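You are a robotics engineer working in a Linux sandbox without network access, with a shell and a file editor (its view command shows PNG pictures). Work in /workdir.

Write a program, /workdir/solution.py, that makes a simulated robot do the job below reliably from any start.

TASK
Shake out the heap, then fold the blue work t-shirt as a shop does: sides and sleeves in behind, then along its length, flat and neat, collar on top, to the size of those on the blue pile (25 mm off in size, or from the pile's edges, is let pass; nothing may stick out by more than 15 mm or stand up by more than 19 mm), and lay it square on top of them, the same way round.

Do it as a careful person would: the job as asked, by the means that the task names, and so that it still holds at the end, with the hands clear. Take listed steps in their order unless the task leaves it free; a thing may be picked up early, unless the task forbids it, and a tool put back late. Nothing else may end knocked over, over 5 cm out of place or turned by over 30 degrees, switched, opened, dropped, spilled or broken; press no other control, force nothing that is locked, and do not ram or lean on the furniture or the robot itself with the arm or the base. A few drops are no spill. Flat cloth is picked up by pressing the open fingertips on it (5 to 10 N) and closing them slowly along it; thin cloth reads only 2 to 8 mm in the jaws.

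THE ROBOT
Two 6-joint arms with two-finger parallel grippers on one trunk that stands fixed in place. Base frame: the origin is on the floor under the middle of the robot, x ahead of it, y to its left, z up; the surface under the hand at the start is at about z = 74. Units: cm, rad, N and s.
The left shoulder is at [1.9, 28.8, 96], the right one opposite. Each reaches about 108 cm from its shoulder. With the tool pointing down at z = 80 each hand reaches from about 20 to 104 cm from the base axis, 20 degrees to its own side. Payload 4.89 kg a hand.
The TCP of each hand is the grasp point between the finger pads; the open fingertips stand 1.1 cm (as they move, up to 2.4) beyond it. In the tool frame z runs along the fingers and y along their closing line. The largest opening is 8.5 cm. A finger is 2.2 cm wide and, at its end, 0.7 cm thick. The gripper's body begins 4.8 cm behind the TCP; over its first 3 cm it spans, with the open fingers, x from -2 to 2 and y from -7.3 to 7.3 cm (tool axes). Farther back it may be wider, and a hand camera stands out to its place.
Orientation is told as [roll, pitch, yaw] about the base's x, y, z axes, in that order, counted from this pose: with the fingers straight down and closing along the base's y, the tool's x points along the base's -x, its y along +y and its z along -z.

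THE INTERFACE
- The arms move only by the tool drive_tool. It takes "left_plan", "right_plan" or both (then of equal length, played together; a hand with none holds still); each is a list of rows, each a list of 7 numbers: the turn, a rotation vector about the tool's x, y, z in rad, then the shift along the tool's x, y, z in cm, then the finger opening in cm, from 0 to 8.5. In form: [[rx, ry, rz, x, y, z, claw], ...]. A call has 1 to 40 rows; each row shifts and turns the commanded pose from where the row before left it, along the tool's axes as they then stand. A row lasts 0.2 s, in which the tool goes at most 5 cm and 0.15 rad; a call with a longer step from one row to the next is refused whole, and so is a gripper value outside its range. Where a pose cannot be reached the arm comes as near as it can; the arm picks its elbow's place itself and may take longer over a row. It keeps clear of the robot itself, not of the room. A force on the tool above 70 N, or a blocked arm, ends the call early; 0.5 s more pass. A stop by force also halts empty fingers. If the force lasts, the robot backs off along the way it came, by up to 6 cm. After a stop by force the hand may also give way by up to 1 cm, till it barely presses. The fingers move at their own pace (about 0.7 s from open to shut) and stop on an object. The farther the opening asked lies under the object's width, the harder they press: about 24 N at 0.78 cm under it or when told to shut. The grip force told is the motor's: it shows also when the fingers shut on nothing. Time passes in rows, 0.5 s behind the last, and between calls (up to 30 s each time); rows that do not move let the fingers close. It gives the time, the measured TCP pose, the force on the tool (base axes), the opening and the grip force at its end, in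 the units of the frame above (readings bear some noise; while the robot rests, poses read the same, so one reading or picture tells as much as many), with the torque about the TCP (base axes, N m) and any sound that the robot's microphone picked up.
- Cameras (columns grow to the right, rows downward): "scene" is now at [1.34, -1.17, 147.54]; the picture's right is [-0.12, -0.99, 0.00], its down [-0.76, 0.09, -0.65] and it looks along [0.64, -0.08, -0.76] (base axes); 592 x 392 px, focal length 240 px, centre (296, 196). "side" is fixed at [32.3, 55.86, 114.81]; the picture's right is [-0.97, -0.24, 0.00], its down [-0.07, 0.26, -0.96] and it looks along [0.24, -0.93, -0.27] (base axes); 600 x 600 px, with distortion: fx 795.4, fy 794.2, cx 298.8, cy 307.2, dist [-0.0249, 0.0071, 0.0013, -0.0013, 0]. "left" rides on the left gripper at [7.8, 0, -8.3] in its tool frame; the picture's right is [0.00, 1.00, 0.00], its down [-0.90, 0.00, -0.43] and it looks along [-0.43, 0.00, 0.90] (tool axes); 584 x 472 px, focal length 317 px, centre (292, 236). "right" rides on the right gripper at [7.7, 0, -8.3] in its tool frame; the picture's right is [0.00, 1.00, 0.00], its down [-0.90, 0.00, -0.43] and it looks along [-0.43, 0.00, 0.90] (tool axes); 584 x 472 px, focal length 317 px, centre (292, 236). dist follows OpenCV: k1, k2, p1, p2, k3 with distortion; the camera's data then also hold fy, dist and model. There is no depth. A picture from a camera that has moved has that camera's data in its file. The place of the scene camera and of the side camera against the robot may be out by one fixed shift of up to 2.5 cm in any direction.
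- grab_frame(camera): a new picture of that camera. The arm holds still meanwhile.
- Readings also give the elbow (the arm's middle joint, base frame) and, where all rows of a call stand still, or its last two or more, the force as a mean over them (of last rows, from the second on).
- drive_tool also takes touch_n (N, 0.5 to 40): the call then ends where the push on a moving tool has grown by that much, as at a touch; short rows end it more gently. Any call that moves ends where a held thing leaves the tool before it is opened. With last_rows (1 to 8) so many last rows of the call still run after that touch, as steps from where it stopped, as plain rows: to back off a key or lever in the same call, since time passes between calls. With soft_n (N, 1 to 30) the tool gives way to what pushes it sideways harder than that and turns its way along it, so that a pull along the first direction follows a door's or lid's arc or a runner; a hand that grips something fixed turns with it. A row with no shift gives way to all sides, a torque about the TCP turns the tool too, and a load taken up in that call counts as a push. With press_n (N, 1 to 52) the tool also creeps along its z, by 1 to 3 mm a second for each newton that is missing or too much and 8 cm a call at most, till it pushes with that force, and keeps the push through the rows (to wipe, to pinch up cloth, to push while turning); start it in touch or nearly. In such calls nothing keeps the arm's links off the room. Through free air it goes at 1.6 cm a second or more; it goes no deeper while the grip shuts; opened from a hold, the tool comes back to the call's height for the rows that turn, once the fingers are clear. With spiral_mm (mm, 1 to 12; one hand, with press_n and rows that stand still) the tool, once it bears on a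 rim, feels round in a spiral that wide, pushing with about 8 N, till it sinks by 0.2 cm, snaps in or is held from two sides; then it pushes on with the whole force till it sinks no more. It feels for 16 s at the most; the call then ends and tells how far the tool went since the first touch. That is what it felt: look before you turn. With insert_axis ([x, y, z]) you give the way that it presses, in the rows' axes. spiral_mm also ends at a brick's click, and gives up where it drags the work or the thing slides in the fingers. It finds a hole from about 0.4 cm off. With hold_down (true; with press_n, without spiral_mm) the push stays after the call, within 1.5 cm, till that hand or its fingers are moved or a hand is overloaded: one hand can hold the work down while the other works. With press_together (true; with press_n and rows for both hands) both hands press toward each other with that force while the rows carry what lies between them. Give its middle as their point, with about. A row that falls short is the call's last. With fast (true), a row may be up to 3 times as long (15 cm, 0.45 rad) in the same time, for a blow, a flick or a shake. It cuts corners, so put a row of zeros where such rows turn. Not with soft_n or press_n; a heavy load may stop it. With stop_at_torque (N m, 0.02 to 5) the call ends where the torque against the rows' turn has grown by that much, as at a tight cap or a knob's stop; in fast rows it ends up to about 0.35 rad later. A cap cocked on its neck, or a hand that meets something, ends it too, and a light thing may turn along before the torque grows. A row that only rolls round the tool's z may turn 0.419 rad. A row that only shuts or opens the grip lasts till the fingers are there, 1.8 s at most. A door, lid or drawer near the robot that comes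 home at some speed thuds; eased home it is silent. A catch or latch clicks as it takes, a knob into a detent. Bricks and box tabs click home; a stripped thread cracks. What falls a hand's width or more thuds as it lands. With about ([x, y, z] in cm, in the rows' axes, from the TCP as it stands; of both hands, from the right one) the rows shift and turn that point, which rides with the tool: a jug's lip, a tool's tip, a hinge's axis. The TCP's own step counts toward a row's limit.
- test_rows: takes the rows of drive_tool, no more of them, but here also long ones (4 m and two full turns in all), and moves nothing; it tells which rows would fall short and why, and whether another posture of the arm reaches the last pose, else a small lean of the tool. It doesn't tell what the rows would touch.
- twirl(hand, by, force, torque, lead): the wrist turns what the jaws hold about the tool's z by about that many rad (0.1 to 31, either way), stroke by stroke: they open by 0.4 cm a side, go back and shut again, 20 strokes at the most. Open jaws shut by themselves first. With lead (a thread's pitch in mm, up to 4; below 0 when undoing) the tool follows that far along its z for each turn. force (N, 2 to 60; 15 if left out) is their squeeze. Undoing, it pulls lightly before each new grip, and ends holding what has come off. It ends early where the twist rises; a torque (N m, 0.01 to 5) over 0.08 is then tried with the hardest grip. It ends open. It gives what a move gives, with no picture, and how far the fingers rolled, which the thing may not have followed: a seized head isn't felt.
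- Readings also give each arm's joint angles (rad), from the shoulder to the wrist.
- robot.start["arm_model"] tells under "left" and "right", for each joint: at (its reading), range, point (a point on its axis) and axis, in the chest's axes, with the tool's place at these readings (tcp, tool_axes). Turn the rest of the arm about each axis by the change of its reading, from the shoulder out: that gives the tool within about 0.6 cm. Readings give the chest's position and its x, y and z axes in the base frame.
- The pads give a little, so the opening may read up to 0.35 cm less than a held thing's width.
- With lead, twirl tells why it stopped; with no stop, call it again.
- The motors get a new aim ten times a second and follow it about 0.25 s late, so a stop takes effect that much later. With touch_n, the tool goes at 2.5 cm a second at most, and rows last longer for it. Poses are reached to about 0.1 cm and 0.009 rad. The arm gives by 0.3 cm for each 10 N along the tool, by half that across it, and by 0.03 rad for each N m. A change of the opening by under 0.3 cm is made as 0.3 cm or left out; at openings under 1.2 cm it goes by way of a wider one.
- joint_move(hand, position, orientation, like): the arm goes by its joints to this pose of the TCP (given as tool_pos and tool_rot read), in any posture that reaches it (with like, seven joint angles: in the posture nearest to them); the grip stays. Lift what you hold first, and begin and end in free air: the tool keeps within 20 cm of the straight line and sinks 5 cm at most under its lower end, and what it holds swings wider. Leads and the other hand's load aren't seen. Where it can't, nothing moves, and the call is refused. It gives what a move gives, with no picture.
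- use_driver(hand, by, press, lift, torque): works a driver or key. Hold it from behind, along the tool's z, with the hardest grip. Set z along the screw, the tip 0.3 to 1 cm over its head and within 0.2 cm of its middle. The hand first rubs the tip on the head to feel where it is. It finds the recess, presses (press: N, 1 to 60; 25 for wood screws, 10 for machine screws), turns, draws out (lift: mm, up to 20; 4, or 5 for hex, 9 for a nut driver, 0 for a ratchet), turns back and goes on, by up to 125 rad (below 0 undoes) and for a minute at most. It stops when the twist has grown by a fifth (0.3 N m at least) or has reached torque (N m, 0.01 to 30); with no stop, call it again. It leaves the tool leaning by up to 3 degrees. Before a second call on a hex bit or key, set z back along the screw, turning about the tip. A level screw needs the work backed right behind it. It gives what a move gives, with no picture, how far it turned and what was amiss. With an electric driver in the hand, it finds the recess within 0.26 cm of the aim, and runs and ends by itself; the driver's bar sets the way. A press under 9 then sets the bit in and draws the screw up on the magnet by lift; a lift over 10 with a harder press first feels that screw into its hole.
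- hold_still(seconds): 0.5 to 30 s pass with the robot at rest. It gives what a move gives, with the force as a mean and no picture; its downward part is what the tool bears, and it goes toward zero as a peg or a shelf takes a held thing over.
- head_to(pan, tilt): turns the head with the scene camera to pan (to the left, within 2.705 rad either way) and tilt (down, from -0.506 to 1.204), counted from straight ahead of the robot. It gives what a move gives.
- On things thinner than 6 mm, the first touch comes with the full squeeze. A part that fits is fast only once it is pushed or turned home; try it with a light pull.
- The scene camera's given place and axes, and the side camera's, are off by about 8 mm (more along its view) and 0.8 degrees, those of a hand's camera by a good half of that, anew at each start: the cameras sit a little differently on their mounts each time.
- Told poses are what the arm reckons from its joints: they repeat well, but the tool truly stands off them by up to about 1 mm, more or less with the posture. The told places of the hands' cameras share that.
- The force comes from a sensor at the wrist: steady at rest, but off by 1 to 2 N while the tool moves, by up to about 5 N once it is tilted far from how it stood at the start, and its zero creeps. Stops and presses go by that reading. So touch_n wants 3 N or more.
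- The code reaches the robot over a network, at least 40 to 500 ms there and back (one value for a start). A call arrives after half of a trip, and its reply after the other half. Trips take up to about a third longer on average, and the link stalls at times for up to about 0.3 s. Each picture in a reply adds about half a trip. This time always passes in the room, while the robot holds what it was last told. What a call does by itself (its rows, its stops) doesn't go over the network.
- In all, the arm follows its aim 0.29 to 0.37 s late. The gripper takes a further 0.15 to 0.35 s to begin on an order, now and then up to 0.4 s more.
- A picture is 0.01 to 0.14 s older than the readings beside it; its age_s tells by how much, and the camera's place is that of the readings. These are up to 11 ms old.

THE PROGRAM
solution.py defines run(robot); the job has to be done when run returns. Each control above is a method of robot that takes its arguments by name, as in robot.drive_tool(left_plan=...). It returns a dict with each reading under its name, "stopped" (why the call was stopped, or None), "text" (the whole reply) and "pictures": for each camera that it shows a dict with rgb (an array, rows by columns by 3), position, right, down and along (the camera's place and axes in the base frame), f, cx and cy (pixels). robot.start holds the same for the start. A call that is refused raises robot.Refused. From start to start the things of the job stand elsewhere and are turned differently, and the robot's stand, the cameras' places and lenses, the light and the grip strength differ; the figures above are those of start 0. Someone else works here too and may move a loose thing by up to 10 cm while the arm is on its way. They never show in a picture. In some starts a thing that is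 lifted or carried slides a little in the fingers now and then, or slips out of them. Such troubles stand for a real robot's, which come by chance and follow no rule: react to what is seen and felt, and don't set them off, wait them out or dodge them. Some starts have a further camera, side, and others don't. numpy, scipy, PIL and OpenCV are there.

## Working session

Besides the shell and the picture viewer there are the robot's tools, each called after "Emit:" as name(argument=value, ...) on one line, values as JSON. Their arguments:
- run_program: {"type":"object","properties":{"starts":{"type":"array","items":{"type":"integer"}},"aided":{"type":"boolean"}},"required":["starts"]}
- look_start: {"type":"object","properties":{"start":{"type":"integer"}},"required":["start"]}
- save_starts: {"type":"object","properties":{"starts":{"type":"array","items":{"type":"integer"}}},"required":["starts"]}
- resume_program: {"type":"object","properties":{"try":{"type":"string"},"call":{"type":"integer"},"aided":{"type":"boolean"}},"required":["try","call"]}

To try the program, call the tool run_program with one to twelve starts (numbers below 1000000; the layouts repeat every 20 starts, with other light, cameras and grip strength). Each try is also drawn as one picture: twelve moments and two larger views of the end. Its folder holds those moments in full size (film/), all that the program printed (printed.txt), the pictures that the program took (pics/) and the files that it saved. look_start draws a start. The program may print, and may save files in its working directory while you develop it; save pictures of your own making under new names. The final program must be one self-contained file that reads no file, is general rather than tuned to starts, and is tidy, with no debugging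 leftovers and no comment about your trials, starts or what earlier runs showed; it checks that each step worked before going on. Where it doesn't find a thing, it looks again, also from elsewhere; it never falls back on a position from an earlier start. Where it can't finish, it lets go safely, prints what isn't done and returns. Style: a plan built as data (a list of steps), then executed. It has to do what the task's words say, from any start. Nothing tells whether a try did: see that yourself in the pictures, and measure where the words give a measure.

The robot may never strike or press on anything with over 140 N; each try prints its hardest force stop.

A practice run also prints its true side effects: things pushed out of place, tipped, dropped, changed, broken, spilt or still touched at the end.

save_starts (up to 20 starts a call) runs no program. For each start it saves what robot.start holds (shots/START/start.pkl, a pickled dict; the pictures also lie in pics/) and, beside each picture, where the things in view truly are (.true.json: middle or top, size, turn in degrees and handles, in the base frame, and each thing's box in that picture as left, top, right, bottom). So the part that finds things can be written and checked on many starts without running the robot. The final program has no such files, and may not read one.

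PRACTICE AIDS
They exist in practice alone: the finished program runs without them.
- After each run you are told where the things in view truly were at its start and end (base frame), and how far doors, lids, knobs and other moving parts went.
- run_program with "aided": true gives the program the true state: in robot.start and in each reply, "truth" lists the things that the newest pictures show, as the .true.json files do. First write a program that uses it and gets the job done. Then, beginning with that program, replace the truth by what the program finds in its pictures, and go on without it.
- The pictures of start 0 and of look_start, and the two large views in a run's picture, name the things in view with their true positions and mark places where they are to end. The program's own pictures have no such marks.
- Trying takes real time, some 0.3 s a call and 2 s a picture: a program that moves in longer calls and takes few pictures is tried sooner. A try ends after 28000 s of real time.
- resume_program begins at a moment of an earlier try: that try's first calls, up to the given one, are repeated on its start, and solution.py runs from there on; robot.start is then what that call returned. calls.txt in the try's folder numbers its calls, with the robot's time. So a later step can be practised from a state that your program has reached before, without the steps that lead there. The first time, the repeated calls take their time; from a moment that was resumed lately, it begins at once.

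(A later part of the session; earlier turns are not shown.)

View /workdir/tmp/a.png

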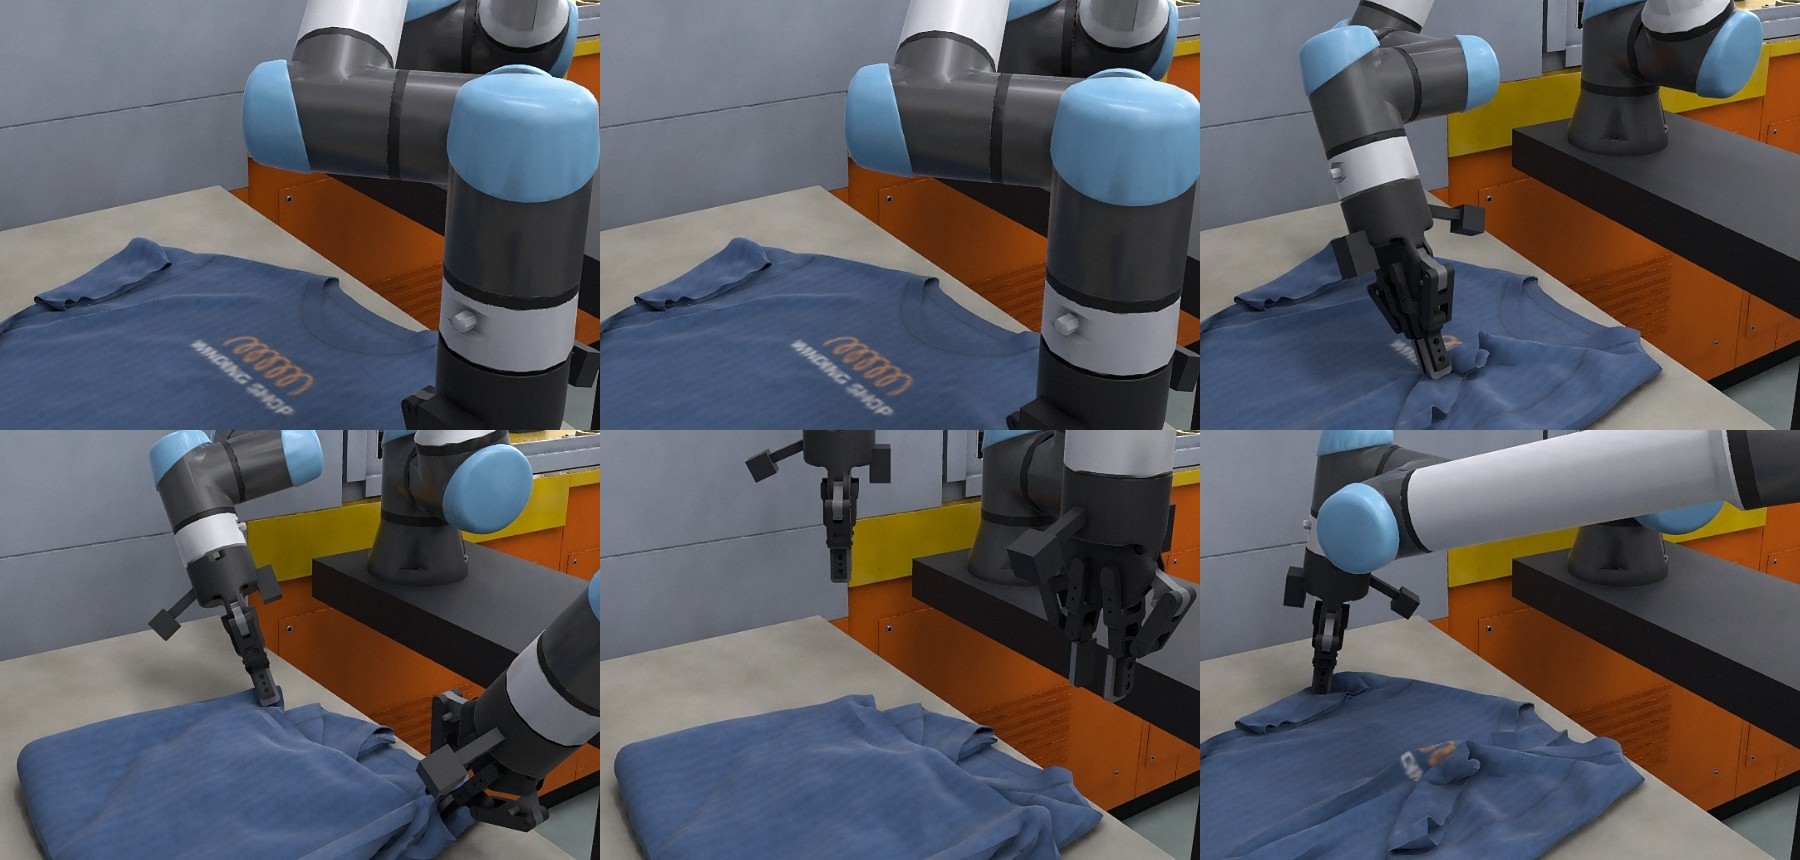

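```bash
cd /workdir; ls; wc -l src/*.py; cat mk.sh; cat src/a_head.py
```

```text
dev
mk.sh
pics
runs
shots
solution.py
src
start0
tmp
  259 src/a_head.py
  200 src/b_see.py
  422 src/c_job.py
  881 src/final.py
   91 src/hooks.py
 1853 total
#!/bin/bash
# usage: mk.sh [extra python lines for practice]
cd /workdir; cat src/a_head.py src/b_see.py src/c_job.py > src/final.py; cat src/final.py src/hooks.py > solution.py; for l in "$@"; do echo "$l" >> solution.py; done
"""Shakes out a heaped t-shirt, folds it to the size of the pile beside it and lays it on that pile.

Lengths are in cm and angles in rad, in the robot's base frame. On a shirt, "along" counts from the
collar's points toward the hem and "across" from the middle line.
"""
from dataclasses import dataclass
from itertools import combinations
from typing import Callable

import cv2
import numpy as np
from scipy import ndimage, optimize
from scipy.spatial.transform import Rotation

HANDS = ('left', 'right')
SIDE = {'left': 1, 'right': -1}
OTHER = {'left': 'right', 'right': 'left'}
BENCH_Z = 74.0
BENCH_X = (33.0, 108.0)
BENCH_Y = (-54.0, 70.0)
FINGERTIP = 2.4                                 # beyond the TCP, with the jaws shut


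class Setback(Exception):
    """A step has not come off; the message says what was seen or felt."""


def expect(condition, otherwise):
    if not condition:
        raise Setback(otherwise)


def size(v):
    return np.linalg.norm(v, axis=-1)


def unit(v):
    return np.asarray(v, float) / max(size(v), 1e-9)


def heading(angle):
    return np.array([np.cos(angle), np.sin(angle)])


def angle_of(v):
    return float(np.arctan2(v[1], v[0]))


def left_of(v):
    return np.array([-v[1], v[0]])


def nearest_angle(angle, middle, period=2 * np.pi):
    """The angle, give or take whole periods, that is nearest to middle."""
    return (angle - middle + period / 2) % period - period / 2 + middle


@dataclass
class Frame:
    """A place and a direction on the bench, with the length and width of what lies there."""
    origin: np.ndarray
    angle: float
    length: float = 0.0
    width: float = 0.0

    @property
    def axes(self):
        return np.array([heading(self.angle), left_of(heading(self.angle))])

    def at(self, along, across=0.0):
        return self.origin + np.array([along, across]) @ self.axes

    def local(self, points):
        return (points - self.origin) @ self.axes.T

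    def covers(self, points, margin=0.0):
        offsets = np.abs(self.local(points) - [self.length / 2, 0])
        return (offsets < np.array([self.length, self.width]) / 2 + margin).all(-1)


# ---------------------------------------------------------------- moving

DOWN = np.diag([-1.0, 1.0, -1.0])


def tool_axes(yaw, lean):
    """Tool axes for fingers turned by yaw, then tipped toward the horizontal vector lean."""
    return (Rotation.from_rotvec([lean[1], -lean[0], 0]) * Rotation.from_rotvec([0, 0, yaw])).as_matrix() @ DOWN


def arm_base(hand):
    return np.array([6.0, 42.0 * SIDE[hand]])


def arm_plane(hand, point, lean=(0, 0)):
    """The direction of the upright plane that an arm bends in, and how far out in it the wrist is."""
    wrist = np.asarray(point[:2]) - 24.2 * np.sin(size(lean)) * unit(lean) - arm_base(hand)
    aside = np.arcsin(min(13.3 / size(wrist), 1))
    return angle_of(wrist) + SIDE[hand] * aside, size(wrist) * np.cos(aside)


def stretch(hand, point, lean):
    """The distance from shoulder to wrist that a tool pose asks of an arm (81.7 cm is a straight arm)."""
    tilt = size(lean)
    direction, radius = arm_plane(hand, point, lean)
    tipped = np.arctan2(np.sin(tilt) * unit(lean) @ heading(direction), np.cos(tilt))
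    return np.hypot(radius - 10 * np.cos(tipped), point[2] - 96 + 24.2 * np.cos(tilt) - 10 * np.sin(tipped))


def lean_for(hand, point, wish=(0, 0)):
    """The lean nearest to wish that has a point in reach and keeps the wrist off the trunk and the walls."""
    out = np.asarray(point[:2]) - arm_base(hand)
    lean = np.array(wish, float)
    lean -= unit(out) * max(lean @ unit(out) - np.arcsin(np.clip((size(out) - 34) / 24.2, 0, 1)), 0)
    aside = point[1] * SIDE[hand] - (49 if hand == 'left' else 38)
    if aside > 0:
        lean[1] = SIDE[hand] * max(lean[1] * SIDE[hand], min(aside / 22, 0.8))
    if stretch(hand, point, lean) <= 78.5:
        return lean
    leans = np.linspace(lean, unit(out) * 1.2, 41)
    return leans[np.argmin([max(stretch(hand, point, each), 78.5) for each in leans])]


def within_reach(hand, point):
    """The point, drawn toward the arm's base as far as it must be."""
    out = np.r_[unit(np.asarray(point[:2]) - arm_base(hand)), 0]
    for _ in range(3):
        point = point - out * max(stretch(hand, point, lean_for(hand, point)) - 80.8, 0)
    return point


def room_for(points):
    """How much room is left with each hand at its point on the bench; below 0 if they cannot both get there."""
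    lines = [np.linspace(arm_base(h), points[h], 25) for h in HANDS]
    apart = size(lines[0][:, None] - lines[1][None]).min()
    return min(apart - 15, *(107 - size(points[h] - arm_base(h)) for h in HANDS))


def to(point=None, yaw=None, lean=None, claw=None, by=None):
    """One hand's aim. What is left out stays; at a new point the tool stands upright if it can."""
    return dict(point=point, yaw=yaw, lean=lean, claw=claw, by=by)


def tips_at(point, z, lean=(0, 0), **aim):
    """The aim that puts the shut fingertips at a point."""
    tilt = size(lean)
    return to([*(point - unit(lean) * FINGERTIP * np.sin(tilt)), z + FINGERTIP * np.cos(tilt)], lean=lean, **aim)


def parked(hand):
    return to([38, 46 if hand == 'left' else -38, 132], 0, claw=4)


def each(hands=HANDS, **aim):
    return {h: to(**aim) for h in hands}


class Arms:
    """Turns lists of waypoints into drive_tool rows. A waypoint is a dict: hand -> to(...), and
    optionally 'step' (cm a row) and 'rows' (at least so many)."""

    def __init__(self, robot):
        self.robot, self.reading = robot, robot.start
        self.claw = {h: 0.0 if self.width(h) < 1.2 else min(self.width(h), 8.5) for h in HANDS}
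        self.yaw = {h: 0.0 for h in HANDS}
        self.half_turn = {h: 0.0 for h in HANDS}
        self.mount_error = {camera: np.zeros(6) for camera in (*HANDS, 'scene')}

    def call(self, control, **arguments):
        reply = getattr(self.robot, control)(**arguments)
        if 'left_tool_pos' in reply:
            self.reading = reply
        return reply

    def picture(self, camera):
        return self.call('grab_frame', camera=camera)['pictures'][camera]

    def place(self, hand):
        return np.array(self.reading[hand + '_tool_pos'], float)

    def axes(self, hand):
        return Rotation.from_euler('xyz', self.reading[hand + '_tool_rot']).as_matrix() @ DOWN

    def width(self, hand):
        return self.reading[hand + '_grip_width']

    def holds(self, hand):
        return self.claw[hand] == 0 and self.width(hand) > 0.12

    def span(self):
        return size(self.place('left') - self.place('right'))

    def state(self, hand):
        """x, y, z, yaw, lean x, lean y, claw."""
        axes = self.axes(hand)
        lean = unit(axes[:2, 2]) * np.arccos(np.clip(-axes[2, 2], -1, 1))
        upright = Rotation.from_rotvec([-lean[1], lean[0], 0]).as_matrix() @ axes
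        return np.r_[self.place(hand), nearest_angle(angle_of(-upright[:2, 0]), self.yaw[hand]), lean, self.claw[hand]]

    def abreast(self, middle, z, span, angle=0.0, spin=np.pi / 2, inward=0.0, **way):
        """A waypoint for both hands, side by side across angle, with the fingers tipped inward. What they
        pinch trails behind them at spin 0, hangs at a quarter turn and lies ahead of them at a half turn."""
        line = Frame(np.asarray(middle, float), angle)
        return {**way, **{h: tips_at(line.at(0, SIDE[h] * span / 2), z - FINGERTIP, -SIDE[h] * inward * line.axes[1],
                                     yaw=angle - SIDE[h] * spin + self.half_turn[h]) for h in HANDS}}

    @staticmethod
    def _aim(hand, state, aim):
        state = state.copy()
        if aim['point'] is not None:
            state[:3], state[4:6] = aim['point'], 0
        if aim['by'] is not None:
            state[:3] += aim['by']
        for key, where in (('yaw', 3), ('lean', slice(4, 6)), ('claw', 6)):
            if aim[key] is not None:
                state[where] = aim[key]
        if aim['point'] is not None or (aim['by'] is not None and size(aim['by']) > 1):
            state[:3] = within_reach(hand, state[:3])
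            state[4:6] = lean_for(hand, state[:3], state[4:6])
            middle = arm_plane(hand, state[:3], state[4:6])[0]
            state[3] = np.clip(state[3], middle - 2.95, middle + 2.95)
        return state

    def _rows(self, hand, track):
        point, axes, rows = self.place(hand), self.axes(hand), []
        for state in track:
            new = tool_axes(state[3], state[4:6])
            row = np.r_[Rotation.from_matrix(axes.T @ new).as_rotvec(), axes.T @ (state[:3] - point), state[6]]
            rows.append(row.tolist())
            point, axes = state[:3], new
        self.yaw[hand], self.claw[hand] = track[-1][3], float(track[-1][6])
        return rows

    def move(self, waypoints, **options):
        """Plays the waypoints, in fast rows unless options are given. Returns whether a touch ended it."""
        step, turn = (4.0, 0.12) if options else (11.0, 0.33)
        hands = [h for h in HANDS if any(h in way for way in waypoints)]
        now, track = {h: self.state(h) for h in hands}, {h: [] for h in hands}
        for way in waypoints:
            aim = {h: self._aim(h, now[h], way.get(h, to())) for h in hands}
            changes = np.array([aim[h] - now[h] for h in hands])
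            count = max(way.get('rows', 1), *size(changes[:, :3]) / way.get('step', step), *size(changes[:, 3:6]) / turn)
            for h in hands:
                states = np.linspace(now[h], aim[h], int(np.ceil(count - 1e-6)) + 1)[1:]
                states[:, 6] = aim[h][6]
                track[h] += list(states)
            now = aim
        for first in range(0, len(track[hands[0]]), 40):
            part = {h: track[h][first:first + 40] for h in hands}
            plans = {h + '_plan': self._rows(h, part[h]) for h in hands}
            stopped = self.call('drive_tool', **plans, **(options or dict(fast=True)))['stopped']
            if stopped and 'touch_n' in options:
                return True
            expect(not stopped, stopped)
            for h in hands:
                expect(options or size(self.place(h) - part[h][-1][:3]) < 4, f'the {h} hand fell short of its aim')
        return False
```

```bash
cd /workdir; cat src/b_see.py
```

```text
# ---------------------------------------------------------------- seeing

PIXELS = 4.0                                    # of the plan view, per cm
CORNER = np.array([16.0, -64.0])                # base x, y of the plan view's first pixel
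GRID = CORNER + np.stack(np.indices((392, 568)), -1) / PIXELS
NEAR_BENCH = (GRID > [BENCH_X[0] - 4, BENCH_Y[0] - 1]).all(-1) & (GRID < [BENCH_X[1] + 1, BENCH_Y[1]]).all(-1)
RIB_PITCH = 1.24
NECKLINE = np.array([(2.4, 0), (2.0, 4.0), (0.2, 7.9), (1.8, 9.7), (6.8, 21.0)])    # along, across


def project(picture, points):
    """The columns and rows at which a picture shows points in space."""
    rays = points - picture['position']
    scale = picture['f'] / np.maximum(rays @ picture['along'], 1e-3)
    return np.array([picture['cx'] + scale * (rays @ picture['right']), picture['cy'] + scale * (rays @ picture['down'])])


def resample(pictures, points):
    """What the pictures show at a grid of points in space, blended, and where any of them shows it."""
    total, weights = np.zeros(points.shape), np.zeros(points.shape[:2])
    for picture in pictures:
        u, v = project(picture, points)
        rgb = np.ascontiguousarray(picture['rgb'])
        margin = np.min([u, rgb.shape[1] - 1 - u, v, picture.get('last_row', rgb.shape[0] - 1) - v], 0)
        weight = np.clip(margin / 25, 0, 1) ** 2
        total += weight[..., None] * cv2.remap(rgb, u.astype('f'), v.astype('f'), cv2.INTER_LINEAR)
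        weights += weight
    return (total / np.maximum(weights, 1e-9)[..., None]).astype('f'), weights > 0


def plan_view(pictures, z):
    return resample(pictures, np.dstack([GRID, np.full(GRID.shape[:2], z)]))


def remounted(picture, error):
    """The picture with its camera shifted and turned along its own right, down and along axes."""
    axes = np.array([picture['right'], picture['down'], picture['along']]).T
    right, down, along = (axes @ Rotation.from_rotvec(error[3:6]).as_matrix()).T
    return {**picture, 'position': picture['position'] + axes @ error[:3], 'right': right, 'down': down, 'along': along}


def camera_aim(camera_point, tilt, yaw=0.0):
    """The aim that puts a hand's camera at a point, looking down and by tilt ahead."""
    lean = heading(yaw) * (tilt - 0.444)
    return to(np.asarray(camera_point) - tool_axes(yaw, lean) @ [7.8, 0, -8.3], yaw, lean, 8.5)


def hand_picture(arms, hand):
    """A hand camera's picture, marked to be used only above the fingertips."""
    picture = remounted(arms.picture(hand), arms.mount_error[hand])
    picture['last_row'] = picture['cy'] + 0.12 * picture['f']
    return picture


def scene_picture(arms):
    return remounted(arms.picture('scene'), arms.mount_error['scene'])


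def look_down(arms, over, tilts=(0.19, 0.72)):
    """Pictures from the left hand's camera, high over a point, with the right hand out of the way."""
    pictures = []
    for tilt in tilts:
        arms.move([dict(left=camera_aim([*over, 126], tilt), right=parked('right'))])
        pictures.append(hand_picture(arms, 'left'))
    return pictures


def blue(view):
    red, green, blue_ = cv2.GaussianBlur(view, (0, 0), 0.8).transpose(2, 0, 1)
    return ((blue_ - red) / (blue_ + red + 12) > 0.17) & (green < 150)


def patches(mask):
    """A mask's separate patches with their holes filled, the largest first."""
    labels, count = ndimage.label(ndimage.binary_opening(mask, iterations=2))
    areas = np.bincount(labels.ravel(), minlength=count + 1)[1:]
    return [ndimage.binary_fill_holes(labels == 1 + k) for k in np.argsort(-areas)[:4] if areas[k] > 40 * PIXELS ** 2]


def depth_in(mask):
    """How many pixels inside a mask's outline each pixel lies; below 0 outside."""
    return ndimage.distance_transform_edt(mask) - ndimage.distance_transform_edt(~mask)


def align_scene(arms, cloth):
    """Finds the error in the scene camera's place, from the shirt's outline as a hand's camera has seen it."""
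    picture = arms.picture('scene')
    inside = depth_in(ndimage.binary_closing(blue(picture['rgb'].astype('f')), iterations=2))
    outline = GRID[cloth & ~ndimage.binary_erosion(cloth)][::5]
    outline = np.c_[outline, np.full(len(outline), BENCH_Z + 0.4)]

    def misfit(error):
        off = ndimage.map_coordinates(inside, project(remounted(picture, error), outline)[::-1], order=1, mode='nearest')
        return np.r_[off, error / [1.0, 1.0, 1.0, 0.01, 0.01, 0.01]]

    arms.mount_error['scene'] = optimize.least_squares(misfit, np.zeros(6), loss='soft_l1', x_scale='jac').x


def area(mask):
    return mask.sum() / PIXELS ** 2


def polygon(mask, tolerance):
    """The corners of a mask's outline, counter-clockwise."""
    contours, _ = cv2.findContours(mask.astype('u1'), cv2.RETR_EXTERNAL, cv2.CHAIN_APPROX_NONE)
    corners = CORNER + cv2.approxPolyDP(max(contours, key=len), tolerance * PIXELS, True)[:, 0, ::-1] / PIXELS
    return corners if cv2.contourArea(corners.astype('f'), True) > 0 else corners[::-1]


def box_round(mask, angle=0.0, trim=0.6):
    """The snuggest rectangle round a mask, but for stray bits, lying roughly along angle."""
    points, boxes = GRID[mask][::3], []
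    for turn in angle + np.radians(np.arange(-40, 40, 0.5)):
        box = Frame(np.zeros(2), turn)
        low, high = np.percentile(box.local(points), [trim, 100 - trim], axis=0)
        length, width = (high - low) / (1 - trim / 50)
        boxes.append(Frame(box.at(*(low + high) / 2 - [length / 2, 0]), turn, length, width))
    return min(boxes, key=lambda box: box.length * box.width)


def fit_neck(mask, guess, half_width, turn):
    """Fits the line of collar and shoulders to a mask's outline. Returns its frame and mean misfit."""
    across = np.arange(-half_width, half_width + 0.1, 0.5)
    line = np.c_[np.interp(np.abs(across), NECKLINE[:, 1], NECKLINE[:, 0]), across]
    inside = depth_in(mask) / PIXELS

    def frame(shift):
        return Frame(guess.at(*shift[:2]), guess.angle + turn * shift[2])

    def misfit(shift):
        neck = frame(shift)
        return ndimage.map_coordinates(inside, ((neck.origin + line @ neck.axes - CORNER) * PIXELS).T, order=1)

    fits = [optimize.least_squares(misfit, [0, shift, 0], loss='soft_l1', f_scale=0.4, diff_step=1e-3, max_nfev=25)
            for shift in (-6, -3, 0.1, 3, 6)]
    best = min(fits, key=lambda fit: fit.cost)
    return frame(best.x), np.abs(best.fun).mean()


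def rib_directions(view, mask):
    """The knit's ribs run from collar to hem. Gives their direction, doubled, as a complex number up to 1."""
    def smooth(image, cm):
        return cv2.GaussianBlur(image.astype('f'), (0, 0), cm * PIXELS)

    inner = ndimage.binary_erosion(mask & blue(view), iterations=2)
    grey = np.log(view.sum(2) + 30)
    grey = np.clip(grey - smooth(grey * inner, 0.6) / (smooth(inner, 0.6) + 1e-3), -0.03, 0.03) * inner
    places, total, weights = np.stack(np.indices(mask.shape), -1) / PIXELS, 0, 1e-30
    for angle in np.radians(np.arange(0, 180, 10)):
        phase = (places @ left_of(heading(angle))).astype('f') * (2 * np.pi / RIB_PITCH)
        weight = (smooth(grey * np.cos(phase), 1.5) ** 2 + smooth(grey * np.sin(phase), 1.5) ** 2).astype(float) ** 2
        total, weights = total + weight * np.exp(2j * angle), weights + weight
    return total / weights * inner


def bite_at(mask, corner, depth=1.4):
    """Where to pinch a corner of the cloth."""
    cloth = GRID[mask]
    near = cloth[size(cloth - corner) < size(cloth - corner).min() + 6]
    close = near[size(near - corner) < size(near - corner).min() + 2.5]
    tip = close[np.argmax(close @ (corner - near.mean(0)))]
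    return tip + depth * unit(near[size(near - tip) < 4].mean(0) - tip)


def corner_pairs(view, mask, just_held):
    """Pairs of outline corners, best first, by how likely they are the hem's ends or the two sleeves:
    sharp corners on a line across the ribs, best of all with a straight edge of the hem's length between."""
    cloth, ribs = GRID[mask], rib_directions(view, mask)[mask]
    corners = polygon(mask, 1.3)
    sharpness = [1 - (size(cloth - corner) < 6).sum() / (np.pi * (6 * PIXELS) ** 2 / 2) for corner in corners]
    pairs = []
    for i, j in combinations([k for k, sharp in enumerate(sharpness) if sharp > 0.22], 2):
        ends = corners[[i, j]]
        length = size(ends[1] - ends[0])
        chord = Frame(ends[0], angle_of(ends[1] - ends[0]), length, 12)
        band = chord.covers(cloth)
        if length < 30 or band.sum() < 3 * length * PIXELS ** 2:
            continue
        crossing = -(ribs[band] * np.exp(-2j * chord.angle)).real.sum() / max(np.count_nonzero(ribs[band]), 1)
        bulge = min(np.abs(chord.local(part)[:, 1]).max() for part in (corners[i:j + 1], np.r_[corners[j:], corners[:i + 1]]))
        hem = (crossing > 0.35) * np.clip(2 - bulge / 3, 0, 1) * np.clip(1.3 - abs(length - 47) / 12, 0, 1)
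        again = just_held is not None and size(ends[:, None] - just_held[None]).min(1).max() < 12
        pairs.append((crossing + hem + min(sharpness[i], 0.5) + min(sharpness[j], 0.5) + length / 200 - 1.5 * again, ends))
    return sorted(pairs, key=lambda pair: -pair[0])


def edge(frame, mask, along, side):
    """How far out from the middle line the cloth reaches, on one side."""
    local = frame.local(GRID[mask])
    across = np.sort(side * local[np.abs(local[:, 0] - along) < 1, 1])
    return across[-4] if len(across) > 8 else 0.0


def far_end(frame, mask, across, half_width=1.5):
    """How far along the cloth reaches, in one lane."""
    local = frame.local(GRID[mask])
    along = np.sort(local[np.abs(local[:, 1] - across) < half_width, 0])
    return along[-int(4 * half_width)] if len(along) > 8 * half_width else 0.0
```

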